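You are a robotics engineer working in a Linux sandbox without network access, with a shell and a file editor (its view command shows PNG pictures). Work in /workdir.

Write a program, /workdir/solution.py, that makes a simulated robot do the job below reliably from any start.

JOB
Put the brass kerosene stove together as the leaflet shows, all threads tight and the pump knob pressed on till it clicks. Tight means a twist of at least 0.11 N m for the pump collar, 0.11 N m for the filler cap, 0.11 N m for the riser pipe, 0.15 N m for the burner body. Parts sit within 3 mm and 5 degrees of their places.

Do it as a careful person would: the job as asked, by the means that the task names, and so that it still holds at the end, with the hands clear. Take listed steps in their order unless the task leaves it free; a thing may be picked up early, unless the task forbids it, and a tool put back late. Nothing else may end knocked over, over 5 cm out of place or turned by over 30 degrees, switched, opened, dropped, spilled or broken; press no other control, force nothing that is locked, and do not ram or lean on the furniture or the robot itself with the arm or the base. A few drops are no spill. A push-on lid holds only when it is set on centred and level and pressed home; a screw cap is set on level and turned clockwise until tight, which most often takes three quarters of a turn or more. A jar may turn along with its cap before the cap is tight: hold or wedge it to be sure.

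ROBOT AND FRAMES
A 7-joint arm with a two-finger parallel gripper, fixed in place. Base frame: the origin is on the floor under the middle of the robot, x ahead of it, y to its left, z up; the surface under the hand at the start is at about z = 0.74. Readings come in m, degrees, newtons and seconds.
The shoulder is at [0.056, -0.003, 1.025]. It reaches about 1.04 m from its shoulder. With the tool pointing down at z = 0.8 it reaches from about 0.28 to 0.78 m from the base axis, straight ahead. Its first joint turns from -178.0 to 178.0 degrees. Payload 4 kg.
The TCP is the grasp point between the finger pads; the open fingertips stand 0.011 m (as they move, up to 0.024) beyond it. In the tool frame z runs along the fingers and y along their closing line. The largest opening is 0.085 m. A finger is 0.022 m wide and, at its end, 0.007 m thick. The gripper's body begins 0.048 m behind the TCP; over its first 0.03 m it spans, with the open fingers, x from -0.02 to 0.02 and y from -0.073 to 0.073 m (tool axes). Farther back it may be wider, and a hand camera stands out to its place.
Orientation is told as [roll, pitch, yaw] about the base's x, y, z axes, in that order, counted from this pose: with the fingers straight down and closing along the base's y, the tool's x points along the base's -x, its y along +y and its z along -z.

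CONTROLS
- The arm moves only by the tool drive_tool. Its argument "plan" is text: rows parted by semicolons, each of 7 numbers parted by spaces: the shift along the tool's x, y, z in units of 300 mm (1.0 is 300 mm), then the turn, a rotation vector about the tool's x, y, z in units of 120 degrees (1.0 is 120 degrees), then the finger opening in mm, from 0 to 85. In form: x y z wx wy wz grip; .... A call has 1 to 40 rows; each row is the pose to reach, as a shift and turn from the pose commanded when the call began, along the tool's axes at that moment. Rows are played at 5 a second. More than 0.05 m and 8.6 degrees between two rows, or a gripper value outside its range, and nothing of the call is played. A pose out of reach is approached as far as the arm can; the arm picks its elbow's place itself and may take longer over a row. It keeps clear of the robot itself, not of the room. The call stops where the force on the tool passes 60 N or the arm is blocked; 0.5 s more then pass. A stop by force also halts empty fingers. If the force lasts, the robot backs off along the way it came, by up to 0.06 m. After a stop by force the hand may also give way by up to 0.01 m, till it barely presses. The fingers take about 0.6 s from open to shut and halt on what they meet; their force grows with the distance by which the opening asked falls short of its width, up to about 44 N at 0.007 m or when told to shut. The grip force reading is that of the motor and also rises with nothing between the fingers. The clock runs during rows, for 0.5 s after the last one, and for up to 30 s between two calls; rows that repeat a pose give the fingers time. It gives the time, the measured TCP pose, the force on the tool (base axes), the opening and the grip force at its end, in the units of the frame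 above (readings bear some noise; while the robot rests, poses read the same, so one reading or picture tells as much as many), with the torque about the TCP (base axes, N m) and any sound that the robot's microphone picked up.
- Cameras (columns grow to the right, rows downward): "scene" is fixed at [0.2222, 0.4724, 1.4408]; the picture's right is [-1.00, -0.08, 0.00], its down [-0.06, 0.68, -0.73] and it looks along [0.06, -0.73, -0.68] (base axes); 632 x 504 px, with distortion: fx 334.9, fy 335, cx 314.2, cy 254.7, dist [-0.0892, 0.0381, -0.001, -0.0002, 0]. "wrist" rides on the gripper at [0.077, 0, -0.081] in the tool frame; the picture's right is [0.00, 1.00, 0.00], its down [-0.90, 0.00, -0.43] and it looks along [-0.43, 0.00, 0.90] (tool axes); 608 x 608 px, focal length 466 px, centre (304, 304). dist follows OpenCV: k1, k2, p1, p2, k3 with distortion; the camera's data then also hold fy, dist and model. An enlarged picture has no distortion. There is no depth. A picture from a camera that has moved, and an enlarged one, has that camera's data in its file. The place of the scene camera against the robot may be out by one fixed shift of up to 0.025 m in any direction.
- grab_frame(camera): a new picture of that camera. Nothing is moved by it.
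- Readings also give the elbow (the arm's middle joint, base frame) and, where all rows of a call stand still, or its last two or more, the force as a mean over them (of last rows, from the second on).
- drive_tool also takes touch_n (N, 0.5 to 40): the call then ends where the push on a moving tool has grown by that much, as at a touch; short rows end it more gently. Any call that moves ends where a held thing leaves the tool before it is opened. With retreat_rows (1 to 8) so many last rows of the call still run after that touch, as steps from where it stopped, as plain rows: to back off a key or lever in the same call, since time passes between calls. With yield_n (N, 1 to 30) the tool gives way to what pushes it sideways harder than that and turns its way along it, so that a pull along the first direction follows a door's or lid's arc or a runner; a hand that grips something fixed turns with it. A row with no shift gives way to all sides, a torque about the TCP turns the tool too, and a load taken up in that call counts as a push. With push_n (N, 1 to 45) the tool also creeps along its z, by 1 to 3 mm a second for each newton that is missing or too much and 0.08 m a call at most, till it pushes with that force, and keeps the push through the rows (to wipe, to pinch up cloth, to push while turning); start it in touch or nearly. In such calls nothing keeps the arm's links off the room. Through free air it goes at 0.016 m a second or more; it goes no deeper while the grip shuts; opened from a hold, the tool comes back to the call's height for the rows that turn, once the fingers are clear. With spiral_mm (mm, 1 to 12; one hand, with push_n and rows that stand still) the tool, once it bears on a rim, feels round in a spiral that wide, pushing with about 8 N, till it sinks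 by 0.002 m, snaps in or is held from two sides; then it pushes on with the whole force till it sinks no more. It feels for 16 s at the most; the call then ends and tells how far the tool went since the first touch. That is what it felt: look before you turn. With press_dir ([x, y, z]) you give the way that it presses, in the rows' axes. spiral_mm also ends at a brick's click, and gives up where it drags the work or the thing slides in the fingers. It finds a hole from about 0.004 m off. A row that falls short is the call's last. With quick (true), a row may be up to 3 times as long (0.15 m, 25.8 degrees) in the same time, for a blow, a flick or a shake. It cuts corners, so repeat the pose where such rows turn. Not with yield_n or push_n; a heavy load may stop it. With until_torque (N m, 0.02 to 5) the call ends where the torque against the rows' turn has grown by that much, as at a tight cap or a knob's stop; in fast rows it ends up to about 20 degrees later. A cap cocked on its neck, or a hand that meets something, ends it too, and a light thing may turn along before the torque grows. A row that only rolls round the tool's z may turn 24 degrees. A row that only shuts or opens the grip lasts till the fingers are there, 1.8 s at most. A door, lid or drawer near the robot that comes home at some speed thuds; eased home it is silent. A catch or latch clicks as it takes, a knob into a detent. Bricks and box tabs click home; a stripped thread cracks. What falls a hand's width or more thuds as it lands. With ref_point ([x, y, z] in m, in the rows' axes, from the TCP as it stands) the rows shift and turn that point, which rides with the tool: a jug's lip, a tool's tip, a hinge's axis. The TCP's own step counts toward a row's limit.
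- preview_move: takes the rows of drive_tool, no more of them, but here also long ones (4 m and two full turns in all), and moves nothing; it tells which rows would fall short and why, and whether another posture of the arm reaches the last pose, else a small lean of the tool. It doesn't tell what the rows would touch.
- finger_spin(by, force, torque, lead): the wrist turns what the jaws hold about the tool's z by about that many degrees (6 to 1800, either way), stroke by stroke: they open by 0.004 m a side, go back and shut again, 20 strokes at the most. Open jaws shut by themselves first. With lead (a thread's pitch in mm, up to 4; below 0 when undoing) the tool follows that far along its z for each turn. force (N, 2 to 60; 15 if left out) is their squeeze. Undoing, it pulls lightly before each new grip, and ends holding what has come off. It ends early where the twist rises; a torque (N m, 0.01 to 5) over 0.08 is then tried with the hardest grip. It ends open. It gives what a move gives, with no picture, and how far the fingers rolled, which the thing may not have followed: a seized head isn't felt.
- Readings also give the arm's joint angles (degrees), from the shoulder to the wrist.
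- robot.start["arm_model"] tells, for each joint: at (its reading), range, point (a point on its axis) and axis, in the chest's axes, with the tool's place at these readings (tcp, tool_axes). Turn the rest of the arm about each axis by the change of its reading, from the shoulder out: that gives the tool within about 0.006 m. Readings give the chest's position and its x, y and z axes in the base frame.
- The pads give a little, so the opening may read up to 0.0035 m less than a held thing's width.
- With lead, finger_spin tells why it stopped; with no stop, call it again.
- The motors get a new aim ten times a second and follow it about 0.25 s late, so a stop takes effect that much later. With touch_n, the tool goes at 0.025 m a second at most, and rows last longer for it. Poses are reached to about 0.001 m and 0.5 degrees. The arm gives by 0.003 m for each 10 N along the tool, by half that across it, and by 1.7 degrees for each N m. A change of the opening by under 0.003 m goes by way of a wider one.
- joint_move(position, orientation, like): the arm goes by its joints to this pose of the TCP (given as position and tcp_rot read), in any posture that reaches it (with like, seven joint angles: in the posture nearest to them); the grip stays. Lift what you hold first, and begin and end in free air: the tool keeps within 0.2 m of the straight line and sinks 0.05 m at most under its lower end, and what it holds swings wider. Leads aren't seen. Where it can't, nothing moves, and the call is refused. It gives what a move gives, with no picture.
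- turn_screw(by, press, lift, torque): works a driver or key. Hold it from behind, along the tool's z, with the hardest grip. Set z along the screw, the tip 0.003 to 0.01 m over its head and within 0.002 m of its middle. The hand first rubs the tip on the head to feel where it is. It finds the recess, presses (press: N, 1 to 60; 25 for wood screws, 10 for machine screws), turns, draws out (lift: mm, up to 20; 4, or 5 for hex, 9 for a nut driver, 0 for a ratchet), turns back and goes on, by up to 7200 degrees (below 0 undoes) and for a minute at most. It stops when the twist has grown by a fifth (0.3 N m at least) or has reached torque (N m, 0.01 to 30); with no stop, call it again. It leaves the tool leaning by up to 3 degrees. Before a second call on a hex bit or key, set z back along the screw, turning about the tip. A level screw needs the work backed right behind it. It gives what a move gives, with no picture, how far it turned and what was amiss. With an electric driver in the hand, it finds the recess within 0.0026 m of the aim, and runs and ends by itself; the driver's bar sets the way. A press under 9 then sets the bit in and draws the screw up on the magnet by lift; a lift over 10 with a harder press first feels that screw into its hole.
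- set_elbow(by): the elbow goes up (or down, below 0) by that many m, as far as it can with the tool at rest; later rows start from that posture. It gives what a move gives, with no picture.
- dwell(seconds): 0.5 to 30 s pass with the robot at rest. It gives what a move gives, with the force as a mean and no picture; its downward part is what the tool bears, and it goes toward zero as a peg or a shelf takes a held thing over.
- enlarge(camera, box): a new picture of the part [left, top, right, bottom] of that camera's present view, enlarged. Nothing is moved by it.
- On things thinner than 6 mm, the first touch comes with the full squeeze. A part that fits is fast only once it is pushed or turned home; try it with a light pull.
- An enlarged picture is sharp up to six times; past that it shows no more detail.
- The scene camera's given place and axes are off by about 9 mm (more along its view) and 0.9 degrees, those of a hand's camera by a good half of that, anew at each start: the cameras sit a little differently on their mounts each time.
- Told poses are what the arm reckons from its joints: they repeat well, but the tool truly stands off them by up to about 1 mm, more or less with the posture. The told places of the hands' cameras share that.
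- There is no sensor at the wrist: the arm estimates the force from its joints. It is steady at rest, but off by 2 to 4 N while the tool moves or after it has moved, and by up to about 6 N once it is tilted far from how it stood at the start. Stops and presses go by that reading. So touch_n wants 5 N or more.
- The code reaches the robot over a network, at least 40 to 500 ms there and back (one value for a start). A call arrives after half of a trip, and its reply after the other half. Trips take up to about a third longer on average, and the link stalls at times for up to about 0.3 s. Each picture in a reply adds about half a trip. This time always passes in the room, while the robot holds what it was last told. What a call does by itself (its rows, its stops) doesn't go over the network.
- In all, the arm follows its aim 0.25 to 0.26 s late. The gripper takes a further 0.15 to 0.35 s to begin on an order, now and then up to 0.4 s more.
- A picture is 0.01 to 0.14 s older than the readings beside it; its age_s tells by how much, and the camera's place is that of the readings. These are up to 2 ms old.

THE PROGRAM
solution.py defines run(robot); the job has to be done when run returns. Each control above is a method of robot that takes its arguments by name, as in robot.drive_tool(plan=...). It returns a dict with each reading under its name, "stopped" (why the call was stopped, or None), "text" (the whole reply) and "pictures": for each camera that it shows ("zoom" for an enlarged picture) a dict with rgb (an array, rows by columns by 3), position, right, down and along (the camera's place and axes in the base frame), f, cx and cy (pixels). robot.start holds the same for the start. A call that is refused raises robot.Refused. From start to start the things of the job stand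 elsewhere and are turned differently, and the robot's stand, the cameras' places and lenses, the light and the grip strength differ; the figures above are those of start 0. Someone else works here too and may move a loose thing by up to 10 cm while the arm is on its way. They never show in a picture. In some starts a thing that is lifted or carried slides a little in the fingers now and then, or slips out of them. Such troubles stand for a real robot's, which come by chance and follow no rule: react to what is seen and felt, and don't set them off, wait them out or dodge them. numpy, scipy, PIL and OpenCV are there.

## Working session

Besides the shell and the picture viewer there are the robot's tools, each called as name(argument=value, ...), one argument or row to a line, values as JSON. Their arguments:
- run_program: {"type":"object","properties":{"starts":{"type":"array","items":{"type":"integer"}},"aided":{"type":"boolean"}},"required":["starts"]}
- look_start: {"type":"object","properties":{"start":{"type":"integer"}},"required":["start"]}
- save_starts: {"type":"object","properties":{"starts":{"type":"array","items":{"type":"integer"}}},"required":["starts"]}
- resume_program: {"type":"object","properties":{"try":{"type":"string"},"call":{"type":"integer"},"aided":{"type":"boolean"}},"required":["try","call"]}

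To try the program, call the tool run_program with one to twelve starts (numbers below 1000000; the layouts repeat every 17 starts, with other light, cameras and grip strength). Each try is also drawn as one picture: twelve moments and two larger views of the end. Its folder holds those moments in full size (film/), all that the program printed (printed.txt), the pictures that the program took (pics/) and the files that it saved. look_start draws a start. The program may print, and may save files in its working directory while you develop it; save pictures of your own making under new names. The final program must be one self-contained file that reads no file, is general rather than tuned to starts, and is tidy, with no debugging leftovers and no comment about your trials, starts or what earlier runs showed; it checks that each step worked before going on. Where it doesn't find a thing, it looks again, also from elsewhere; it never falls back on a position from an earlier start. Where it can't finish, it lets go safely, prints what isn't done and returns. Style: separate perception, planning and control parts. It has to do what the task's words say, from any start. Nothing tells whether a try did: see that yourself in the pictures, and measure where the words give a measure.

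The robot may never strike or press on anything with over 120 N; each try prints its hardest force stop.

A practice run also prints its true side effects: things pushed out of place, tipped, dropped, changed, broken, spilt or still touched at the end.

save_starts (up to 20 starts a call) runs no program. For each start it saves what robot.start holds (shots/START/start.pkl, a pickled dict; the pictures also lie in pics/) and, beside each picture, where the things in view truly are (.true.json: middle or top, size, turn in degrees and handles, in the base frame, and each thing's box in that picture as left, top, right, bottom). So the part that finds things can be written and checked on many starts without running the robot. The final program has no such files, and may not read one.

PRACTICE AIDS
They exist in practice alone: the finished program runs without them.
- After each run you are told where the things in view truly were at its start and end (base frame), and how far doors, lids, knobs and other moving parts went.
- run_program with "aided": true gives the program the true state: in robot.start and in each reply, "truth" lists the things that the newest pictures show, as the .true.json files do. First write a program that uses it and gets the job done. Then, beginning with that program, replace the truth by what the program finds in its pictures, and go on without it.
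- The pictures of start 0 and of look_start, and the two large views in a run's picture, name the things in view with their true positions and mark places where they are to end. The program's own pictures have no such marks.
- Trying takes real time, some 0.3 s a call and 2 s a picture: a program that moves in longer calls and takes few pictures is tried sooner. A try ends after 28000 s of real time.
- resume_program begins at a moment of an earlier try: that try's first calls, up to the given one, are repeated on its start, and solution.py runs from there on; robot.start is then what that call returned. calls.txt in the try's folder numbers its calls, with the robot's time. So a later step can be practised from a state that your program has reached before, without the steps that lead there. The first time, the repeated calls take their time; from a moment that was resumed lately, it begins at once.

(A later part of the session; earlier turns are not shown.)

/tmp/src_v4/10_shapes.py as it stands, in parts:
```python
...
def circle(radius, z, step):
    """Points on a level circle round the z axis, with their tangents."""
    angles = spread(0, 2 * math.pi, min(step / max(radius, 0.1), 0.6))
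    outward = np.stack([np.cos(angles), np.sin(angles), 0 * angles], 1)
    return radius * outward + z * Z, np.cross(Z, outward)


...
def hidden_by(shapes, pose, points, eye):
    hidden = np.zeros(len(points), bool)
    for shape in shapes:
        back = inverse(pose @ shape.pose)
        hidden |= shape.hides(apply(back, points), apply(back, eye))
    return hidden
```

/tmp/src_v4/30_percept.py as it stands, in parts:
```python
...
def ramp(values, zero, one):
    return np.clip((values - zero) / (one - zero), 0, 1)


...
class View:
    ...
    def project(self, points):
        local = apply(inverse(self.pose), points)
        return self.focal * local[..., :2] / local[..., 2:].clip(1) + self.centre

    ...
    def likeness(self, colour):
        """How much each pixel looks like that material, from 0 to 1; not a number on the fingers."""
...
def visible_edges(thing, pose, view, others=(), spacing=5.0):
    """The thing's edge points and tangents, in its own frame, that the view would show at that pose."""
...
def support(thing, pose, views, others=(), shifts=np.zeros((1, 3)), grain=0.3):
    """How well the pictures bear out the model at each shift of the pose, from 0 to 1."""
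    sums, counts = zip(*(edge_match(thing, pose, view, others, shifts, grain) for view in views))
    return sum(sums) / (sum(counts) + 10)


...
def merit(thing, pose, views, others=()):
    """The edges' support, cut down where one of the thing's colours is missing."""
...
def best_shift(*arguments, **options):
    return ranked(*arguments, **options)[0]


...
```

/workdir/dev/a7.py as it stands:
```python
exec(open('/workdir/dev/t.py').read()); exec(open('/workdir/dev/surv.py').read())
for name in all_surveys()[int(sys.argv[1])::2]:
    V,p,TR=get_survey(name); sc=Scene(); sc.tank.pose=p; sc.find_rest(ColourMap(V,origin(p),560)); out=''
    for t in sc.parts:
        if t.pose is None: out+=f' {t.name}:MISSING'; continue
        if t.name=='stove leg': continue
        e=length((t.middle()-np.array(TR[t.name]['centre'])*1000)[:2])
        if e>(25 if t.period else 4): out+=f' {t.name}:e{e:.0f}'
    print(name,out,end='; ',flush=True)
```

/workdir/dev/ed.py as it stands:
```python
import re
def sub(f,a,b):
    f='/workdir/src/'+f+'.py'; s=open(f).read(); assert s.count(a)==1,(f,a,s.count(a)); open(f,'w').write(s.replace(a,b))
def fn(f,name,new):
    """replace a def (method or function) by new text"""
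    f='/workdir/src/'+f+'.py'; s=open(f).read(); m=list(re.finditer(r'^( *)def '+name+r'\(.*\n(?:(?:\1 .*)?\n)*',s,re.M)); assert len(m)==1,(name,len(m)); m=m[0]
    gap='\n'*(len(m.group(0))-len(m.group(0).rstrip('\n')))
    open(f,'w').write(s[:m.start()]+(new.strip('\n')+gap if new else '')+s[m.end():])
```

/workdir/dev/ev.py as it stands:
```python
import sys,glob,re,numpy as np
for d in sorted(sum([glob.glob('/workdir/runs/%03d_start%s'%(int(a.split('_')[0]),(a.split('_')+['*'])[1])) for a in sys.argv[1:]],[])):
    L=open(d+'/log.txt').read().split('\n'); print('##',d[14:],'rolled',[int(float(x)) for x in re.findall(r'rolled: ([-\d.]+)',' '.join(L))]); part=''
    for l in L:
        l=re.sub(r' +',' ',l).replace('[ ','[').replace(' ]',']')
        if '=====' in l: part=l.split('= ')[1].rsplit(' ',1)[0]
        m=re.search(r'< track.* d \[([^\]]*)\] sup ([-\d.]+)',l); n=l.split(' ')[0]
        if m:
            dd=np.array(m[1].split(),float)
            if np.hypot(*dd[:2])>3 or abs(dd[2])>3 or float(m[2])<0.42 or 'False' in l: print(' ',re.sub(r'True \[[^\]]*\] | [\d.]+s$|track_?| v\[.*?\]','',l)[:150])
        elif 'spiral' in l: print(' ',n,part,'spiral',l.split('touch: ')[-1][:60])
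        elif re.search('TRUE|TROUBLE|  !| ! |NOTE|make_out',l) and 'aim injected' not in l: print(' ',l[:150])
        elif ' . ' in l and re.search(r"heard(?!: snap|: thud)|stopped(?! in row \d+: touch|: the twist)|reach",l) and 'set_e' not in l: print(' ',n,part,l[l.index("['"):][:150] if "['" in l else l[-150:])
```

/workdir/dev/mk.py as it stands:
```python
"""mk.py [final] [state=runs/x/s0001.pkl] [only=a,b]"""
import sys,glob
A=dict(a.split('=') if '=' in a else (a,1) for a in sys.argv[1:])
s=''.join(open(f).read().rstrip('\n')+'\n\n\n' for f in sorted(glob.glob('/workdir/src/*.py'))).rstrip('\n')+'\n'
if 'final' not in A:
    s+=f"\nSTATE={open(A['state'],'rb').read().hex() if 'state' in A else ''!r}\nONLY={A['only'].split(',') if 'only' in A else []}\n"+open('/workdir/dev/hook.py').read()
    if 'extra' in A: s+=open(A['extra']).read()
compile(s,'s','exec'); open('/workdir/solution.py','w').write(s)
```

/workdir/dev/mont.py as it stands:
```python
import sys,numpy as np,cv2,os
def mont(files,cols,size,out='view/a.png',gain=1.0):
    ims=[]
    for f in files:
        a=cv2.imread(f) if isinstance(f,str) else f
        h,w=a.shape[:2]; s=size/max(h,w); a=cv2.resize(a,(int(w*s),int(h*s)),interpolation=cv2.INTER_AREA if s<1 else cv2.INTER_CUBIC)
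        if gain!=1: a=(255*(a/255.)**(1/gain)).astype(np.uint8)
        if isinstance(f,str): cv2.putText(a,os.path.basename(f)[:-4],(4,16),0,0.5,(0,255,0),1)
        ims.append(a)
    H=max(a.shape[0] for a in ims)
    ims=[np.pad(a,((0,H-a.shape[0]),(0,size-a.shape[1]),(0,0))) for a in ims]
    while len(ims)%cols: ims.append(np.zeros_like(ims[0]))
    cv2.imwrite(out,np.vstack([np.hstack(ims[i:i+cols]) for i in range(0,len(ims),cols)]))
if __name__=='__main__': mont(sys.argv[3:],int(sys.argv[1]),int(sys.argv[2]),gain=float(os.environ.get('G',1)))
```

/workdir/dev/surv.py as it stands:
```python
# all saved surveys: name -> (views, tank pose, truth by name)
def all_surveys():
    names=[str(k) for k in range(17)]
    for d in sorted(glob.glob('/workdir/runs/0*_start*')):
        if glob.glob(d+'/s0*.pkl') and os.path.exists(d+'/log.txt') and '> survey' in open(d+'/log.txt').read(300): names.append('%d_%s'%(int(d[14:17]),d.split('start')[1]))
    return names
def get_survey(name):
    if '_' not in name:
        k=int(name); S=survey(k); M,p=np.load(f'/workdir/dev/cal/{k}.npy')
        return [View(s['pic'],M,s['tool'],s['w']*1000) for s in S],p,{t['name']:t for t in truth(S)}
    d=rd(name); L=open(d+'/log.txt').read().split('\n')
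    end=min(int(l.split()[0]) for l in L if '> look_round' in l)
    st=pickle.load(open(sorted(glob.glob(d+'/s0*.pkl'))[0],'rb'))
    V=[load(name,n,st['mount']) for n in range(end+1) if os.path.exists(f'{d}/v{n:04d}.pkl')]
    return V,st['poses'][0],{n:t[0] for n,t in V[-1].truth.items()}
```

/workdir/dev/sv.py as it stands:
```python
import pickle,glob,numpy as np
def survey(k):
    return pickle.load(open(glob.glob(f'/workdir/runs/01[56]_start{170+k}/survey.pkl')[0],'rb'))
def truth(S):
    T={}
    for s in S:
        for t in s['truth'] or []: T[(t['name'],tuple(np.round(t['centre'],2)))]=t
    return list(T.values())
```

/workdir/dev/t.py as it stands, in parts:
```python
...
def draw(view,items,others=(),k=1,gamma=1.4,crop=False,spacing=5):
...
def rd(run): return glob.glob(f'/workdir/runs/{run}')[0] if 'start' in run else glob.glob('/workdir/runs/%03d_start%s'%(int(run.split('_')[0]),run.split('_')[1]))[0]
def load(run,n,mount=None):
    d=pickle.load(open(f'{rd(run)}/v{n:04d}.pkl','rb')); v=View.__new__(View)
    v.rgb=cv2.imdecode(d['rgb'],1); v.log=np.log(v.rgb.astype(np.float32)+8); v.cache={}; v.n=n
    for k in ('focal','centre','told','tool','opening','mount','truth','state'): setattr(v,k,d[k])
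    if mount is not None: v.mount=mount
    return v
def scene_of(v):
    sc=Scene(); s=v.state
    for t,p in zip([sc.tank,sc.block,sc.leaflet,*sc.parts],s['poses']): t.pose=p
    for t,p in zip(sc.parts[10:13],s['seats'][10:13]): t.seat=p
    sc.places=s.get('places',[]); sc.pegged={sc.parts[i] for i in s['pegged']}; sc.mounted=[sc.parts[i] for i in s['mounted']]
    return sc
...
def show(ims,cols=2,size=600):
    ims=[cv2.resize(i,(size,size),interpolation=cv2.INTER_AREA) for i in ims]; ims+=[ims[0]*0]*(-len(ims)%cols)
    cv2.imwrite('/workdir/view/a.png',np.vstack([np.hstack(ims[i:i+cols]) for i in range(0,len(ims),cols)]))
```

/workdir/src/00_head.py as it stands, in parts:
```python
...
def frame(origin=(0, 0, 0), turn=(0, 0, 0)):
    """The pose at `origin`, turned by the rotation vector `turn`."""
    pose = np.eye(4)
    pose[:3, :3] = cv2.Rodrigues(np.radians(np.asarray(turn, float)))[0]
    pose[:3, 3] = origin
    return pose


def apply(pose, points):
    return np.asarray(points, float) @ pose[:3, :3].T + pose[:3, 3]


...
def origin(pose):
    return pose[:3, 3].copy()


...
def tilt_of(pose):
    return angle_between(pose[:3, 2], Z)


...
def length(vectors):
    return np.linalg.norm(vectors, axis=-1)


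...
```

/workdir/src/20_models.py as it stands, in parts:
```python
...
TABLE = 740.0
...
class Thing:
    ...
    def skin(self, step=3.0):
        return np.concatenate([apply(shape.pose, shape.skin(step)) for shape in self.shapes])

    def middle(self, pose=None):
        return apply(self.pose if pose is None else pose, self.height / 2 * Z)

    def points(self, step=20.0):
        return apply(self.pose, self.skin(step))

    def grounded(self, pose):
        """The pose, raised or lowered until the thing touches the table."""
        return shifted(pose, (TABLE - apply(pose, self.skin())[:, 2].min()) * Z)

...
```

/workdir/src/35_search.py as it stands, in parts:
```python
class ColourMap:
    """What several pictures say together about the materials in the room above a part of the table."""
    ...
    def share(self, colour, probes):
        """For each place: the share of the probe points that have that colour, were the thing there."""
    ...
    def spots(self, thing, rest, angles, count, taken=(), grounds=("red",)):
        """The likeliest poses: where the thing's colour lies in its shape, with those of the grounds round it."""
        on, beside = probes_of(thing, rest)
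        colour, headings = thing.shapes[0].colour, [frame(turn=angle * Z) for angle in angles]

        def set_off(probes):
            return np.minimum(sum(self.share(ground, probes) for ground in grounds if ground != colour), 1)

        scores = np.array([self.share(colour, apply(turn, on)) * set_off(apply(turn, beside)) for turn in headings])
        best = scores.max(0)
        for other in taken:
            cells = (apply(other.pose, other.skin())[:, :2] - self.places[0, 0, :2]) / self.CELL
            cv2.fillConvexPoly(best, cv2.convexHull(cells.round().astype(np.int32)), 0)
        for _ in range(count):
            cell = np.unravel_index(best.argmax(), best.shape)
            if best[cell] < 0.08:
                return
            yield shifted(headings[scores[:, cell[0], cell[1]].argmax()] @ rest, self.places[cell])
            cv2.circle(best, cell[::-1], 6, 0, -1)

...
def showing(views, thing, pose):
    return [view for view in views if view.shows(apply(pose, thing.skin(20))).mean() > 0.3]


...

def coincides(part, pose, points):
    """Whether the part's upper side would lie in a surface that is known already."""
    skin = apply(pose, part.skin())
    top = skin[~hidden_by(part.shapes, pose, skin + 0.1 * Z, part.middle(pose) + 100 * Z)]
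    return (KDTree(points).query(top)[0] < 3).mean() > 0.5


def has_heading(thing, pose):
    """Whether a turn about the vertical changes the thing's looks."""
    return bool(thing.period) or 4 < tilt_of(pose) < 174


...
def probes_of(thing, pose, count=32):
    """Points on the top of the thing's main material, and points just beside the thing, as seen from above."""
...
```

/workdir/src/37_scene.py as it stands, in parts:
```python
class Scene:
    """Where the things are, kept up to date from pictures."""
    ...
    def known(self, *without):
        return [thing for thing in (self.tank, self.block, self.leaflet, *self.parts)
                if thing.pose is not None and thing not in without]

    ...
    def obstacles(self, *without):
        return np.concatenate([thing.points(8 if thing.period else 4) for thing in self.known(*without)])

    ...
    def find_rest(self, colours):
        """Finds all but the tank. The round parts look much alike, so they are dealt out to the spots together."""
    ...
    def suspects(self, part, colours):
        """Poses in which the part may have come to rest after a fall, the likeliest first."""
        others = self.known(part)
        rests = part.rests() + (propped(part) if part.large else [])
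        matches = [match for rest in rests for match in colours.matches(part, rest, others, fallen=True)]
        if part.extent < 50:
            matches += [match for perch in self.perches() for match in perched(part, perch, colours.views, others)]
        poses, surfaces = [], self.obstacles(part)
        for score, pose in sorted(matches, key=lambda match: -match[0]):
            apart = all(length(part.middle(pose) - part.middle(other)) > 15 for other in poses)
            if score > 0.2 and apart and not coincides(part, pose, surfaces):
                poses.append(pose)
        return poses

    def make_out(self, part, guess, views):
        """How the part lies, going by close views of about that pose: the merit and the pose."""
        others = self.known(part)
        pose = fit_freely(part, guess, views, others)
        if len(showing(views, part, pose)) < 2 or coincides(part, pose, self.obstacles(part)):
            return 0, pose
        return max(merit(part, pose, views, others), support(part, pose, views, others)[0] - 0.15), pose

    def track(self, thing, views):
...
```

```bash
cd /workdir && cat > dev/m1.py <<'EOF'
exec(open('/workdir/dev/t.py').read())
I=[]
for a in sys.argv[1:]:
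    run,n=a.split(':'); g,f,N,i=pickle.load(open(rd(run)+f'/m{int(n):04d}.pkl','rb')); V=[load(run,k) for k in N]; sc=scene_of(V[-1]); p=sc.parts[i]
    for v in V:
        print(a,len(visible_edges(p,f,v,sc.known(p))[0]),len(visible_edges(p,f,v)[0]))
        I.append(draw(v,[(p,f)],sc.known(p)))
show(I,3,400)
EOF
python3 dev/m1.py 28_21:330 28_21:134
cat > dev/m2.py <<'EOF'
exec(open('/workdir/dev/t.py').read())
for f in sorted(glob.glob('runs/02[78]*/m0*.pkl')):
    run='%d_%s'%(int(f[5:8]),f.split('start')[1].split('/')[0]); n=int(f[-8:-4])
    if run=='28_26' and 260<n<700: continue
    g,fit,N,i=pickle.load(open(f,'rb')); V=[load(run,k) for k in N]; sc=scene_of(V[-1]); p=sc.parts[i]; O=sc.known(p)
    e=min(length(np.array(b['centre'])*1000-p.middle(fit)) for b in V[-1].truth[p.name])
    m,s=merit(p,fit,V,O),support(p,fit,V,O)[0]
    vis=sum(len(visible_edges(p,fit,v,O)[0]) for v in V)/max(1,sum(len(visible_edges(p,fit,v)[0]) for v in V))
    if (e>20 and max(m,s-.15)>.3) or (e<=20 and (vis<.9 or m<.55)): print(run,n,p.name,'OK' if e<=20 else 'FALSE',f'm{m:.2f} s{s:.2f} vis{vis:.2f} low{apply(fit,p.skin())[:,2].min()-740:.0f}',coincides(p,fit,sc.obstacles(p)))
EOF
timeout 500 python3 dev/m2.py
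```

```text
28_21:330 210 317
28_21:330 67 176
28_21:330 208 314
28_21:134 84 214
28_21:134 104 157
28_21:134 104 152
28_21 128 riser pipe FALSE m0.32 s0.32 vis0.22 low38 False
28_21 134 riser pipe FALSE m0.57 s0.57 vis0.56 low-4 False
28_21 330 burner thimble FALSE m0.78 s0.78 vis0.60 low-1 False
28_21 338 burner thimble FALSE m0.78 s0.78 vis0.68 low-2 False
28_21 346 burner thimble FALSE m0.77 s0.77 vis0.59 low-6 False
28_21 354 burner thimble FALSE m0.81 s0.81 vis0.59 low-7 False
28_21 362 burner thimble FALSE m0.79 s0.79 vis0.68 low-7 False
28_21 370 burner thimble FALSE m0.84 s0.84 vis0.59 low-7 False
28_21 378 burner thimble FALSE m0.87 s0.87 vis0.63 low-14 False
28_23 219 burner thimble FALSE m0.49 s0.49 vis0.62 low-4 False
28_23 227 burner thimble FALSE m0.49 s0.49 vis0.59 low-5 False
28_23 236 burner thimble FALSE m0.47 s0.47 vis0.62 low-5 False
28_23 244 burner thimble FALSE m0.46 s0.46 vis0.62 low-6 False
28_23 252 burner thimble FALSE m0.47 s0.47 vis0.59 low-6 False
28_23 262 burner thimble FALSE m0.47 s0.47 vis0.59 low-6 False
28_23 271 burner thimble FALSE m0.43 s0.43 vis0.59 low-6 False
28_23 294 burner thimble FALSE m0.52 s0.52 vis0.59 low-6 False
28_23 302 burner thimble FALSE m0.62 s0.62 vis0.50 low-10 False
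28_23 329 flame cap OK m0.55 s0.55 vis1.00 low0 False
28_23 448 stove leg OK m0.64 s0.70 vis0.67 low6 False
28_23 499 stove leg OK m0.51 s0.51 vis1.00 low0 False
28_26 154 pump rod OK m0.56 s0.56 vis0.19 low6 False
28_28 230 burner body OK m0.51 s0.51 vis1.00 low-1 False
```

View /workdir/view/a.png

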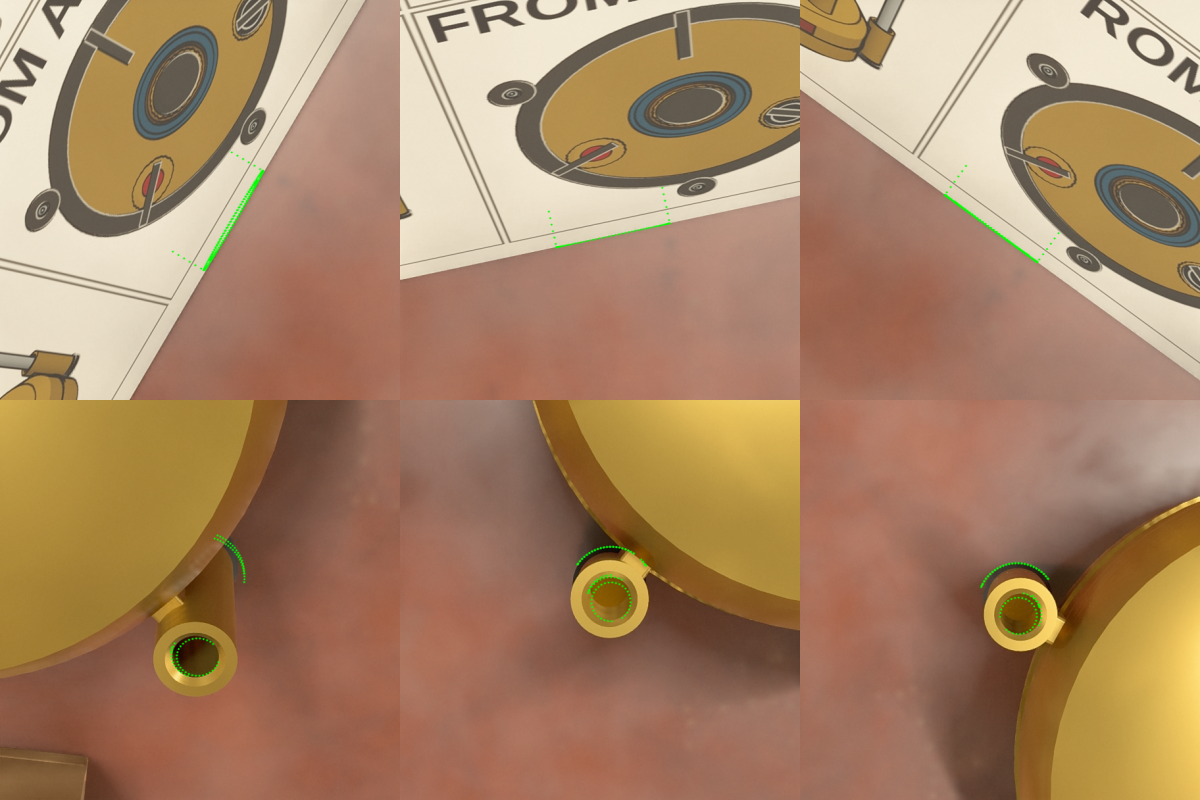

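```bash
cd /workdir && cat > /tmp/e.py <<'EOF'
exec(open('/workdir/dev/ed.py').read())
sub('35_search','''def has_heading(''','''def plausibility(part, pose, views, others):
    """From 0 to 1: a part isn't sunk in the table, and it is seldom half hidden unless it stands in a hole."""
    seen, whole = (sum(len(visible_edges(part, pose, view, near)[0]) for view in views) for near in (others, ()))
    sunk = (part.grounded(pose) - pose)[2, 3]
    return ramp(sunk, 7, 3) * (1 if tilt_of(pose) < 6 else ramp(seen / (whole + 1), 0.35, 0.9))


def has_heading(''')
sub('37_scene','''        return max(merit(part, pose, views, others), support(part, pose, views, others)[0] - 0.15), pose
''','''        score = max(merit(part, pose, views, others), support(part, pose, views, others)[0] - 0.15)
        return score * plausibility(part, pose, views, others), pose
''')
sub('37_scene','''        poses, surfaces = [], self.obstacles(part)
''','''        matches = [(score * plausibility(part, pose, colours.views, others), pose) for score, pose in matches]
        poses, surfaces = [], self.obstacles(part)
''')
EOF
python3 /tmp/e.py; cat dev/d3.py; cat > /tmp/e2.py <<'EOF'
exec(open('/workdir/dev/t.py').read())
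N=[n for n in range(314,326) if os.path.exists(rd('28_21')+f'/v{n:04d}.pkl')]; print(N)
V=[load('28_21',n) for n in N]; sc=scene_of(V[0]); p=sc.parts[6]; print(p.middle())
cm=ColourMap(V[:3],p.middle(),300)
for pose in sc.suspects(p,cm): print(p.middle(pose),tilt_of(pose))
show([draw(v,[]) for v in V[:3]],3,450)
EOF
timeout 300 python3 /tmp/e2.py
```

```text
"""replay the search for dropped parts"""
exec(open('/workdir/dev/t.py').read())
sel=os.environ.get('SEL','').split()
for d in sum([sorted(glob.glob('runs/%03d_start%s'%(int(a.split('_')[0]),a.split('_')[1]))) for a in sys.argv[1:]],[]):
    for o in pickle.load(open(d+'/drops.pkl','rb')):
        key=f"{d[14:]}:{o['index']}"
        if not o['near'] or (sel and key not in sel): continue
        if not sel and o['truth']['tilt']==0 and o['truth']['foot_top_z'][0]<.75 : continue
        far=[load(d[5:],n) for n in o['far']]; near=[load(d[5:],n) for n in o['near']]; sc=scene_of(far[0]); p=sc.parts[o['index']]
        for i in range(o['index']):
            if os.path.exists(f'{d}/fit{i}.pkl'): sc.parts[i].pose=pickle.load(open(f'{d}/fit{i}.pkl','rb'))
        ot=sc.known(p); t0=time.time()
        S=sc.suspects(p,ColourMap(far,np.array([*o['at'][:2],TABLE]),300)); t1=time.time()
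        D=[length(p.middle(s)-o['c']) for s in S]; k=next((i for i,x in enumerate(D) if x<(25 if p.period else 12)),None)
        out=f"{key} {p.name} t{o['truth']['tilt']} z{o['c'][2]-740:.0f}: rank {k} merits {[round(float(merit(p,s,showing(far,p,s) or far,ot)),2) for s in S[:3]]} {t1-t0:.0f}s"
        g=S[k] if k is not None else frame(o['c']-p.height/2*Z)
        p.pose=fit_freely(p,g,near,ot); out+=' COINC'*int(coincides(p,p.pose,sc.obstacles(p))); out+=f" | t{tilt_of(g):.0f}>{tilt_of(p.pose):.0f} err {(p.middle()-o['c']).round()} m {merit(p,p.pose,near,ot):.2f}/{support(p,p.pose,near,ot)[0]:.2f} {time.time()-t1:.0f}s"
        print(out,flush=True)
        if support(p,p.pose,near,ot)>.35: pickle.dump(p.pose,open(f"{d}/fit{o['index']}.pkl",'wb'))
[320, 322, 324]
[674.25 154.01 890.79]
[706.05 407.45 752.13] 85.95116667124731
[724.3  389.28 752.17] 89.43497308629088
[744.5  365.94 751.74] 87.62832645136433
[ 892.83 -132.48  751.76] 90.0
```

View /workdir/view/a.png

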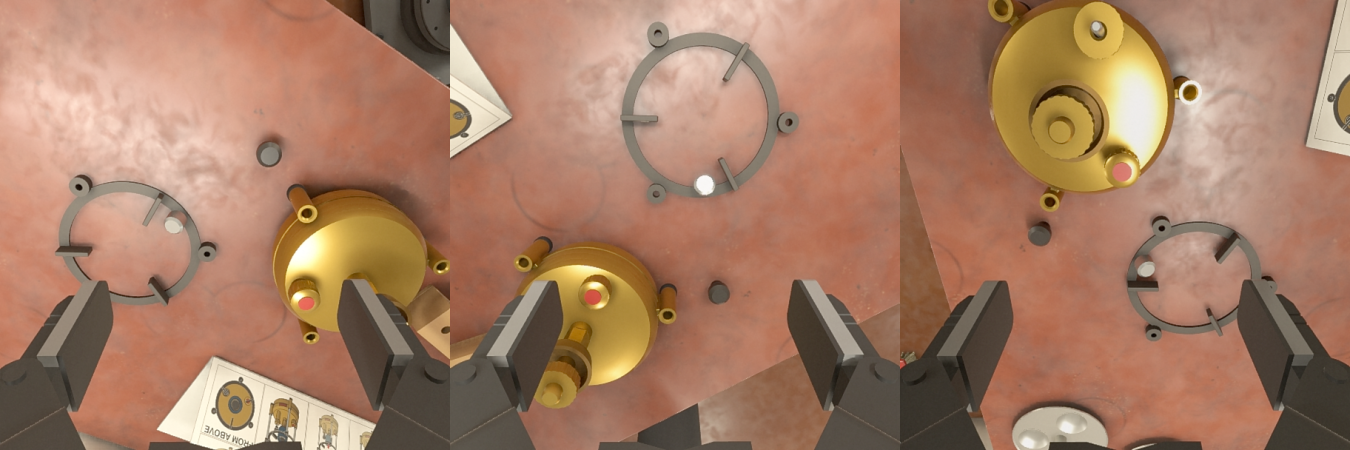

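```bash
cd /workdir && cat > /tmp/e.py <<'EOF'
exec(open('/workdir/dev/ed.py').read())
sub('35_search','''        for other in taken:
            cells = (apply(other.pose, other.skin())[:, :2] - self.places[0, 0, :2]) / self.CELL
            cv2.fillConvexPoly(best, cv2.convexHull(cells.round().astype(np.int32)), 0)
''','''        for other in taken:
            skin = other.points(4)
            cells = (skin[skin[:, 2] > TABLE + 5] - self.places[0, 0])[:, :2] / self.CELL
            for cell in np.unique(cells.round().astype(int), axis=0):
                cv2.circle(best, cell, 2, 0, -1)
''')
fn('35_search','coincides','''
def coincides(part, pose, points):
    """Whether a surface that is known already would make up the part's upper side, or run through its middle."""
    skin, known = apply(pose, part.skin()), KDTree(points)
    top = skin[~hidden_by(part.shapes, pose, skin + 0.1 * Z, part.middle(pose) + 100 * Z)]
    pierced = tilt_of(pose) > 20 and known.query(part.middle(pose))[0] < min(part.radius, part.height / 2, 8) - 3
    return pierced or (known.query(top)[0] < 3).mean() > 0.5
''')
EOF
python3 /tmp/e.py; export OMP_NUM_THREADS=1; (timeout 300 python3 /tmp/e2.py; timeout 500 python3 dev/a7.py 0) & timeout 500 python3 dev/a7.py 1; wait
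```

```text
[320, 322, 324]
[674.25 154.01 890.79]
[729.62 132.87 748.63] 0.8881983573220491
[871.18 178.41 751.97] 88.1952399231913
[849.49  99.42 751.89] 88.35595127598724
[ 892.83 -132.48  751.76] 90.0
1 ; 0 ; 3 ; 2 ; 5 ; 4 ; 7 ; 6 ; 9  filler cap:e9 riser pipe:e5 pump rod:e5 pump collar:e6 spirit cup:e7 burner body:e7 burner thimble:e7 flame cap:e6 pump knob:e8; 8 ; 11 ; 10 ; 13 ; 12 ; 15 ; 14 ; 17_0 ; 16 ; 19_0 ; 17_6 ; 24_1 ; 19_6 ; 24_4 ; 24_2 ; 24_7 ; 24_5 ; 25_0 ; 24_8 ; 25_3 ; 25_13 ; 25_5 ; 25_4 ; 27_18 ; 25_9 ; 28_21 ; 27_20 ; 28_26 ; 28_23 ; 28_28 ; 
```

```bash
cd /workdir && python3 dev/mk.py && cp -r src /tmp/src_v5 && echo built
```

```text
built
```

run_program(
  starts=[40,46,48,49,50,44],
  aided=true,
)

```text
start 40: the program ran to its end; ended at 884 s after 307 calls; force stops 0; side effects: none; picture: runs/029_start40/film.png
truly, at the start (base frame, m): stove tank middle [0.324, 0.336, 0.803], turned -42.0 degrees; pump rod middle [0.186, 0.528, 0.79], turned -18.0 degrees; spirit cup middle [0.493, 0.389, 0.747], turned 142.0 degrees; burner thimble middle [0.433, 0.103, 0.748], turned 38.0 degrees; flame cap middle [0.073, 0.409, 0.752], turned -48.0 degrees; wind shield middle [0.355, 0.571, 0.765], turned -159.0 degrees; stove leg middle [0.144, 0.542, 0.835], turned -18.0 degrees; stove leg middle [0.101, 0.556, 0.835], turned -18.0 degrees; stove leg middle [0.058, 0.57, 0.835], turned -18.0 degrees; pan ring middle [0.759, 0.335, 0.75], turned -160.0 degrees; filler cap middle [0.474, 0.265, 0.75], turned -167.0 degrees; riser pipe middle [0.229, 0.513, 0.809], turned -18.0 degrees; pump collar middle [0.489, 0.095, 0.748], turned -50.0 degrees; burner body middle [0.602, 0.112, 0.761], turned -122.0 degrees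; pump knob middle [0.365, 0.127, 0.753], turned 62.0 degrees; peg block middle [0.143, 0.542, 0.764], turned 162.0 degrees
truly, at the end (base frame, m): stove tank middle [0.324, 0.336, 0.803], turned -42.0 degrees; spirit cup middle [0.332, 0.344, 0.867], turned 163.0 degrees; flame cap middle [0.333, 0.345, 0.908], turned -90.0 degrees; wind shield middle [0.333, 0.344, 0.895], turned -170.0 degrees; stove leg middle [0.27, 0.274, 0.851], turned -52.0 degrees; stove leg middle [0.424, 0.325, 0.851], turned -61.0 degrees; stove leg middle [0.302, 0.433, 0.851], turned -51.0 degrees; pan ring middle [0.325, 0.338, 0.937], turned -41.0 degrees; filler cap middle [0.275, 0.356, 0.826], turned -118.0 degrees; pump collar middle [0.35, 0.289, 0.863], turned -12.0 degrees; burner body middle [0.332, 0.344, 0.885], turned -103.0 degrees; pump knob middle [0.351, 0.289, 0.9], turned 120.0 degrees
The stove is put together.

start 46: the program ran to its end; ended at 1185 s after 404 calls; force stops 0; side effects: none; picture: runs/029_start46/film.png
truly, at the start (base frame, m): stove tank middle [0.483, -0.287, 0.803], turned 0.0 degrees; pump rod middle [0.51, -0.079, 0.79], turned -124.0 degrees; spirit cup middle [0.315, -0.258, 0.747], turned 90.0 degrees; burner thimble middle [0.327, -0.48, 0.748], turned -106.0 degrees; flame cap middle [0.295, -0.107, 0.752], turned 61.0 degrees; wind shield middle [0.391, -0.065, 0.765], turned 126.0 degrees; stove leg middle [0.536, -0.041, 0.835], turned -124.0 degrees; stove leg middle [0.561, -0.004, 0.835], turned -124.0 degrees; stove leg middle [0.586, 0.033, 0.835], turned -124.0 degrees; pan ring middle [0.612, -0.599, 0.75], turned -117.0 degrees; filler cap middle [0.381, -0.422, 0.75], turned 115.0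 degrees; riser pipe middle [0.485, -0.116, 0.809], turned -124.0 degrees; pump collar middle [0.547, -0.433, 0.748], turned 125.0 degrees; burner body middle [0.402, -0.682, 0.761], turned 9.0 degrees; pump knob middle [0.42, -0.506, 0.753], turned -46.0 degrees; peg block middle [0.536, -0.041, 0.764], turned 56.0 degrees
truly, at the end (base frame, m): stove tank middle [0.484, -0.287, 0.803], turned 0.0 degrees; spirit cup middle [0.484, -0.276, 0.867], turned 110.0 degrees; flame cap middle [0.483, -0.277, 0.908], turned 55.0 degrees; wind shield middle [0.478, -0.284, 0.897], turned 102.0 degrees; stove leg middle [0.484, -0.37, 0.851], turned 56.0 degrees; stove leg middle [0.565, -0.228, 0.851], turned -139.0 degrees; stove leg middle [0.402, -0.23, 0.851], turned -160.0 degrees; pan ring middle [0.475, -0.271, 0.937], turned -120.0 degrees; filler cap middle [0.434, -0.305, 0.826], turned 128.0 degrees; riser pipe middle [0.484, -0.276, 0.844], turned -147.0 degrees; pump collar middle [0.534, -0.305, 0.863], turned 136.0 degrees; burner body middle [0.484, -0.276, 0.885], turned 17.0 degrees; pump knob middle [0.535, -0.305, 0.9], turned -26.0 degrees; leaflet middle [0.765, -0.217, 0.873], turned -98.0 degrees; peg block middle [0.536, -0.041, 0.764], turned 56.0 degrees
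Trouble with the stove leg: the hand didn't get there: out of reach.
Trouble with the stove leg: it slipped from the fingers.
Trouble with the stove leg: it slipped from the fingers.
The stove is put together.

start 48: the program ran to its end; ended at 967 s after 314 calls; force stops 0; side effects: none; picture: runs/029_start48/film.png
truly, at the start (base frame, m): stove tank middle [0.496, 0.223, 0.803], turned 141.0 degrees; pump rod middle [0.406, 0.446, 0.79], turned -57.0 degrees; spirit cup middle [0.731, 0.271, 0.747], turned -152.0 degrees; burner thimble middle [0.652, -0.046, 0.748], turned 124.0 degrees; flame cap middle [0.363, 0.303, 0.752], turned 91.0 degrees; wind shield middle [0.285, 0.391, 0.765], turned -144.0 degrees; stove leg middle [0.381, 0.483, 0.835], turned -57.0 degrees; stove leg middle [0.357, 0.521, 0.835], turned -57.0 degrees; stove leg middle [0.332, 0.559, 0.835], turned -57.0 degrees; pan ring middle [0.871, 0.119, 0.75], turned 160.0 degrees; filler cap middle [0.794, -0.048, 0.75], turned -119.0 degrees; riser pipe middle [0.43, 0.408, 0.809], turned -57.0 degrees; pump collar middle [0.623, 0.294, 0.748], turned 172.0 degrees; burner body middle [0.698, -0.091, 0.761], turned -58.0 degrees; pump knob middle [0.531, 0.049, 0.753], turned 0.0 degrees; peg block middle [0.381, 0.483, 0.764], turned 123.0 degrees
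truly, at the end (base frame, m): stove tank middle [0.496, 0.223, 0.803], turned 141.0 degrees; spirit cup middle [0.489, 0.214, 0.867], turned -103.0 degrees; flame cap middle [0.489, 0.214, 0.908], turned 62.0 degrees; wind shield middle [0.489, 0.214, 0.895], turned 177.0 degrees; stove leg middle [0.547, 0.288, 0.851], turned -88.0 degrees; stove leg middle [0.396, 0.228, 0.851], turned -89.0 degrees; stove leg middle [0.523, 0.126, 0.851], turned -108.0 degrees; pan ring middle [0.495, 0.222, 0.937], turned 141.0 degrees; filler cap middle [0.546, 0.205, 0.826], turned -94.0 degrees; riser pipe middle [0.489, 0.214, 0.844], turned -97.0 degrees; pump collar middle [0.468, 0.268, 0.863], turned 177.0 degrees; burner body middle [0.489, 0.214, 0.885], turned -49.0 degrees; pump knob middle [0.467, 0.269, 0.9], turned 71.0 degrees; leaflet middle [0.662, 0.554, 0.873], turned -46.0 degrees; peg block middle [0.381, 0.483, 0.764], turned 123.0 degrees
The stove is put together.

start 49: the program ran to its end; ended at 2162 s after 804 calls; force stops 0; side effects: none; picture: runs/029_start49/film.png
truly, at the start (base frame, m): stove tank middle [0.457, 0.2, 0.803], turned 25.0 degrees; pump rod middle [0.369, 0.429, 0.79], turned -47.0 degrees; spirit cup middle [0.517, 0.391, 0.747], turned -172.0 degrees; burner thimble middle [0.64, 0.03, 0.748], turned 49.0 degrees; flame cap middle [0.424, 0.51, 0.752], turned 107.0 degrees; wind shield middle [0.242, 0.288, 0.765], turned -43.0 degrees; stove leg middle [0.338, 0.462, 0.835], turned -47.0 degrees; stove leg middle [0.307, 0.495, 0.835], turned -47.0 degrees; stove leg middle [0.276, 0.528, 0.835], turned -47.0 degrees; pan ring middle [0.828, 0.121, 0.75], turned -111.0 degrees; filler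 cap middle [0.705, -0.123, 0.75], turned -83.0 degrees; riser pipe middle [0.4, 0.397, 0.809], turned -47.0 degrees; pump collar middle [0.553, 0.0, 0.748], turned 25.0 degrees; burner body middle [0.562, -0.072, 0.761], turned 138.0 degrees; pump knob middle [0.78, -0.07, 0.753], turned -100.0 degrees
truly, at the end (base frame, m): stove tank middle [0.456, 0.2, 0.803], turned 25.0 degrees; pump rod middle [0.51, 0.205, 0.853], turned -117.0 degrees; flame cap middle [0.452, 0.211, 0.908], turned 83.0 degrees; wind shield middle [0.452, 0.21, 0.895], turned -77.0 degrees; stove leg middle [0.338, 0.462, 0.835], turned -47.0 degrees; stove leg middle [0.307, 0.495, 0.835], turned -47.0 degrees; stove leg middle [0.276, 0.528, 0.835], turned -47.0 degrees; pan ring middle [0.828, 0.121, 0.75], turned -111.0 degrees; filler cap middle [0.418, 0.163, 0.826], turned -44.0 degrees; riser pipe middle [0.451, 0.21, 0.844], turned -95.0 degrees; pump collar middle [0.509, 0.205, 0.863], turned 53.0 degrees; pump knob middle [0.78, -0.07, 0.753], turned -100.0 degrees; idli plate middle [0.829, -0.235, 0.754], turned -45.0 degrees; idli plate middle [0.962, -0.368, 0.754], turned -45.0 degrees; idli plate middle [1.012, -0.185, 0.754], turned -45.0 degrees
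Trouble with the pump knob: the pump knob isn't to be seen.
Trouble with the pump knob: the pump knob isn't to be seen.
Trouble with the pump knob: the pump knob isn't to be seen.
Trouble with the pump knob: the pump knob isn't to be seen.
Trouble with the pump knob: the pump knob isn't to be seen.
Trouble with the pump knob: the pump knob isn't to be seen.
Trouble with the pump knob: the pump knob isn't to be seen.
Trouble with the pump knob: the pump knob isn't to be seen.
Stopped, since the pump knob couldn't be put on. Not put on: pump knob, stove leg, stove leg, stove leg, pan ring.

start 50: the program ran to its end; ended at 869 s after 301 calls; force stops 0; side effects: none; picture: runs/029_start50/film.png
truly, at the start (base frame, m): stove tank middle [0.503, 0.215, 0.803], turned -138.0 degrees; pump rod middle [0.413, 0.4, 0.79], turned -26.0 degrees; spirit cup middle [0.618, 0.021, 0.747], turned 91.0 degrees; flame cap middle [0.363, 0.15, 0.752], turned -135.0 degrees; wind shield middle [0.31, 0.266, 0.765], turned 136.0 degrees; stove leg middle [0.372, 0.42, 0.835], turned -26.0 degrees; stove leg middle [0.332, 0.44, 0.835], turned -26.0 degrees; stove leg middle [0.292, 0.46, 0.835], turned -26.0 degrees; pan ring middle [0.878, 0.111, 0.75], turned 123.0 degrees; filler cap middle [0.429, 0.071, 0.75], turned 100.0 degrees; riser pipe middle [0.453, 0.38, 0.809], turned -26.0 degrees; burner body middle [0.519, -0.034, 0.761], turned -86.0 degrees; pump knob middle [0.678, 0.256, 0.753], turned 74.0 degrees; peg block middle [0.372, 0.42, 0.764], turned 154.0 degrees
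truly, at the end (base frame, m): stove tank middle [0.503, 0.215, 0.803], turned -138.0 degrees; spirit cup middle [0.511, 0.206, 0.867], turned 115.0 degrees; flame cap middle [0.511, 0.206, 0.908], turned -112.0 degrees; wind shield middle [0.511, 0.206, 0.895], turned 108.0 degrees; stove leg middle [0.448, 0.276, 0.851], turned -47.0 degrees; stove leg middle [0.481, 0.117, 0.851], turned -67.0 degrees; stove leg middle [0.602, 0.225, 0.851], turned -68.0 degrees; pan ring middle [0.521, 0.208, 0.937], turned 102.0 degrees; filler cap middle [0.529, 0.262, 0.826], turned 122.0 degrees; pump collar middle [0.454, 0.194, 0.863], turned 67.0 degrees; burner body middle [0.511, 0.206, 0.885], turned -84.0 degrees; pump knob middle [0.453, 0.195, 0.9], turned 76.0 degrees; peg block middle [0.372, 0.42, 0.764], turned 154.0 degrees; leaflet middle [0.72, 0.453, 0.873], turned -40.0 degrees
The stove is put together.

start 44: the program ran to its end; ended at 1065 s after 323 calls; force stops 0; side effects: none; picture: runs/029_start44/film.png
truly, at the start (base frame, m): stove tank middle [0.417, 0.278, 0.803], turned -144.0 degrees; pump rod middle [0.286, 0.54, 0.79], turned -45.0 degrees; spirit cup middle [0.529, -0.003, 0.747], turned -83.0 degrees; burner thimble middle [0.558, 0.112, 0.748], turned -149.0 degrees; flame cap middle [0.148, 0.44, 0.752], turned 1.0 degrees; wind shield middle [0.345, 0.622, 0.765], turned -114.0 degrees; stove leg middle [0.254, 0.572, 0.835], turned -45.0 degrees; stove leg middle [0.223, 0.604, 0.835], turned -45.0 degrees; stove leg middle [0.191, 0.636, 0.835], turned -45.0 degrees; pan ring middle [0.778, 0.249, 0.75], turned 104.0 degrees; filler cap middle [0.541, 0.403, 0.75], turned 122.0 degrees; riser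 pipe middle [0.317, 0.507, 0.809], turned -45.0 degrees; pump collar middle [0.471, 0.092, 0.748], turned 174.0 degrees; burner body middle [0.478, 0.47, 0.761], turned -162.0 degrees; pump knob middle [0.64, 0.052, 0.753], turned 109.0 degrees; idli plate middle [0.758, -0.093, 0.754], turned -45.0 degrees
truly, at the end (base frame, m): stove tank middle [0.416, 0.278, 0.803], turned -144.0 degrees; spirit cup middle [0.423, 0.269, 0.867], turned -45.0 degrees; flame cap middle [0.423, 0.269, 0.908], turned -42.0 degrees; wind shield middle [0.423, 0.268, 0.895], turned -149.0 degrees; stove leg middle [0.369, 0.345, 0.851], turned -74.0 degrees; stove leg middle [0.385, 0.183, 0.851], turned -102.0 degrees; stove leg middle [0.516, 0.278, 0.851], turned -77.0 degrees; pan ring middle [0.433, 0.27, 0.937], turned 96.0 degrees; filler cap middle [0.447, 0.322, 0.826], turned 121.0 degrees; riser pipe middle [0.423, 0.269, 0.844], turned -83.0 degrees; pump collar middle [0.366, 0.263, 0.863], turned -148.0 degrees; burner body middle [0.423, 0.269, 0.885], turned 160.0 degrees; pump knob middle [0.365, 0.263, 0.9], turned 123.0 degrees; peg block middle [0.254, 0.571, 0.764], turned 134.0 degrees
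Trouble with the pump knob: it slipped from the fingers.
The stove is put together.
```

```bash
cd /workdir; python3 dev/ev.py 29 | cut -c1-170 | awk '!/isn.t to be seen/' | head -60; grep "wind shield" runs/029_start46/log.txt | grep track | sed 's/  */ /g' | cut -c1-170
```

```text
## 029_start40 rolled [940, 119, 930, 143, 940, 134, 930, 144]
## 029_start44 rolled [920, 143, 930, 143, 950, 120, 930, 144]
  2 ! the robot refused joint_move: it found no way there; nothing moved
  69 < held riser pipe d [-0.2 0.7 -3.1] sup 0.65 err [0.7 1.4 0.7] tilt 0.4/0
  219 TRUE MOVE pump knob [0.64, 0.052, 0.804] [0.544, 0.119, 0.753] yaw 110.0 113.0 tilt 0
  219 pump knob ['stopped in row 11: the held thing left the tool']
  219 TROUBLE in aim it slipped from the fingers
  236 < make_out pump knob 0.84 [543. 119. 754.] err [-0.8 0.4 0.5] tilt 0.0/0 [232, 234, 236]
  313 < held pan ring d [-1.6 0.7 -5.3] sup 0.80 err [-1.1 0.3 0.6] tilt 5.5/5
## 029_start46 rolled [930, 143, 930, 143, 910, 180, 930, 143]
  138 < held spirit cup d [0. 0.4 -3.5] sup 0.54 err [0.3 0.5 -0.7] tilt 0.4/1
  247 TROUBLE in aim the hand didn't get there: out of reach
  248 stove leg ['heard: thud', 'stopped in row 14: the held thing left the tool']
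  248 TROUBLE in set_down it slipped from the fingers
  266 < make_out stove leg 0.50 [467. -393. 745.] err [1.5 1. -0.2] tilt 90.0/90 [262, 264, 266]
  287 < make_out stove leg 0.54 [322. -401. 745.] err [1.2 0.7 -0.2] tilt 90.0/90 [283, 285, 287]
  296 stove leg ['stopped in row 6: the held thing left the tool']
  296 TROUBLE in grasp it slipped from the fingers
  306 < make_out stove leg 0.51 [322. -401. 745.] err [0.8 0.1 -0.2] tilt 90.0/90 [302, 304, 306]
  320 < held stove leg d [5.5 3.8 -1.6] sup 0.60 err [0.1 -1. -2.4] tilt 3.9/6
  327 stove leg spiral [-0.0022, 0.0008, -0.0028]']
  329 stove leg spiral [0.0013, 0.0003, -0.0029]']
  334 < held stove leg d [-0.5 0.2 9.5] sup 0.71 err [1. -0.9 1.] tilt 3.4/4
## 029_start48 rolled [920, 144, 920, 143, 920, 143, 920, 144]
  131 < held spirit cup d [-0.7 -1.8 -0.1] sup 0.39 err [0.3 -1.3 -1.1] tilt 0.2/4
  152 burner body spiral [-0.0001, -0.0002, -0.0003]']
  216 wind shield spiral [-0.0003, -0.0012, -0.0002]']
## 029_start49 rolled [940, 143, 930, 143, 930, 143, 930, 143]
  2 ! the robot refused joint_move: it found no way there; nothing moved
  212 wind shield spiral [0.0008, 0.0003, -0.0036]', 'stopped in row 5: it sank and b
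  231 < make_out pump knob 0.25 [612. 400. 750.] err [-167.5 470.4 -2.5] tilt 94.6/0 [227, 229, 231]
  237 < make_out pump knob 0.28 [626. 398. 756.] err [-154.4 467.6 2.6] tilt 90.1/0 [233, 235, 237]
  238 TRUE MOVE leaflet [0.639, 0.512, 0.873] [0.648, 0.517, 0.873] yaw -49.0 -50.0 tilt 0
  243 < make_out pump knob 0.14 [626. 467. 752.] err [-153.6 537.2 -1.] tilt 12.3/0 [239, 241, 243]
  246 ! the robot refused joint_move: it found no way there; nothing moved
  274 < make_out pump knob 0.00 [448. 219. 754.] err [-332.4 288.5 0.5] tilt 0.0/0 [268, 271, 274]
  281 < make_out pump knob 0.17 [799. -195. 751.] err [19.3 -124.7 -1.7] tilt 56.5/0 [277, 279, 281]
  287 < make_out pump knob 0.00 [502. 241. 754.] err [-278.2 310.9 0.5] tilt 0.0/0 [283, 285, 287]
  305 < make_out pump knob 0.28 [626. 417. 759.] err [-153.6 487.3 5.6] tilt 91.6/0 [301, 303, 305]
  311 < make_out pump knob 0.26 [633. 408. 752.] err [-146.8 478.3 -0.6] tilt 87.9/0 [307, 309, 311]
  317 < make_out pump knob 0.24 [623. 480. 754.] err [-157.3 550.5 0.6] tilt 97.9/0 [313, 315, 317]
  320 ! the robot refused joint_move: it found no way there; nothing moved
  349 < make_out pump knob 0.00 [448. 218. 754.] err [-332.4 288.5 0.5] tilt 0.0/0 [343, 346, 349]
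  355 < make_out pump knob 0.09 [504. 241. 813.] err [-275.6 310.9 59.6] tilt 90.0/0 [351, 353, 355]
  363 < make_out pump knob 0.30 [1013. -187. 754.] err [233.3 -116.8 1.4] tilt 173.3/0 [358, 360, 363]
  381 < make_out pump knob 0.25 [619. 408. 751.] err [-160.5 478.2 -1.5] tilt 89.8/0 [377, 379, 381]
  387 < make_out pump knob 0.28 [635. 407. 757.] err [-145. 476.8 3.8] tilt 92.2/0 [383, 385, 387]
  393 < make_out pump knob 0.26 [647. 394. 750.] err [-133.5 463.7 -2.7] tilt 90.2/0 [389, 391, 393]
  395 ! the robot refused joint_move: it found no way there; nothing moved
  423 < make_out pump knob 0.00 [448. 218. 754.] err [-332.4 288.5 0.5] tilt 0.0/0 [417, 420, 423]
  430 < make_out pump knob 0.08 [808. -164. 747.] err [28.3 -94. -6.5] tilt 71.8/0 [426, 428, 430]
  436 < make_out pump knob 0.00 [504. 251. 754.] err [-275.7 321.1 0.5] tilt 0.0/0 [432, 434, 436]
  452 < make_out pump knob 0.28 [620. 407. 750.] err [-160.4 476.9 -2.8] tilt 91.7/0 [448, 450, 452]
  458 < make_out pump knob 0.29 [633. 408. 752.] err [-146.5 478.4 -1.3] tilt 91.2/0 [454, 456, 458]
  464 < make_out pump knob 0.08 [622. 479. 748.] err [-157.7 549.5 -4.7] tilt 97.9/0 [460, 462, 464]
  467 ! the robot refused joint_move: it found no way there; nothing moved
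  495 < make_out pump knob 0.00 [448. 219. 754.] err [-332.1 288.6 0.5] tilt 0.0/0 [489, 492, 495]
  501 < make_out pump knob 0.11 [504. 241. 813.] err [-275.8 311.3 59.6] tilt 90.3/0 [497, 499, 501]
  507 < make_out pump knob 0.00 [928. -311. 745.] err [148.2 -240.6 -7.6] tilt 101.2/0 [503, 505, 507]
  523 < make_out pump knob 0.22 [620. 406. 751.] err [-159.7 476.3 -2.1] tilt 91.4/0 [519, 521, 523]
205 < track wind shield True [391.5 -64.3 740. ] d [-0.3 -0.4 0. ] sup 0.75 v[204, 205] err [0.5 0.7 0. ] tilt 0.0/0 0.1s
212 < track_held wind shield True [ 457.9 -261.1 954.3] d [ 0.3 0.6 -0.4] sup 0.69 v[212] err [0.9 0.8 0.3] tilt 0.3/0 0.3s
219 < track_seated wind shield True [ 485. -276.2 869.5] d [ 0.3 -0.3 0. ] sup 0.79 v[219] err [ 1. -0.2 -0.5] tilt 0.0/0 0.2s
```

```bash
cd /workdir && cat > /tmp/e2.py <<'EOF'
exec(open('/workdir/dev/t.py').read()); exec(open('/workdir/dev/surv.py').read())
V,p,TR=get_survey('29_49'); sc=Scene(); sc.tank.pose=p; cm=ColourMap(V,origin(p),560); sc.find_rest(cm)
k=sc.parts[9]; pose=frame((780,-70,740)); vs=showing(V,k,pose); print([v.n for v in vs],k.pose)
pose=best_shift(k,[pose],vs,5,.5); print(merit(k,pose,vs),support(k,pose,vs))
on,be=probes_of(k,frame(TABLE*Z)); c=((np.array([780,-70])-cm.places[0,0,:2])/4).round().astype(int)
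print(cm.share('dark',on)[c[1],c[0]],cm.share('red',be)[c[1],c[0]])
I=[]
for v in vs[:3]:
    u=v.project(k.middle(pose)).round().astype(int); print(v.rgb[u[1]-2:u[1]+3,u[0]-2:u[0]+3].mean((0,1)),v.rgb[u[1]-2:u[1]+3,u[0]+22:u[0]+27].mean((0,1)))
    I.append(draw(v,[(k,pose)],spacing=12))
for v in vs[:3]: I.append((np.nan_to_num(np.dstack([v.likeness(c) for c in('dark','brass','red')]))*255).astype(np.uint8))
show(I,3,400)
EOF
timeout 300 python3 /tmp/e2.py
```

```text
[4, 6, 18, 20] None
0.7782573745033583 [0.78]
0.6342199 0.9756093
[131.2  129.6  141.92] [218.8 174.8 182.2]
[71.44 68.92 73.8 ] [168.92 110.96 108.72]
[125.96 127.04 139.68] [178.36 130.16 132.52]
```

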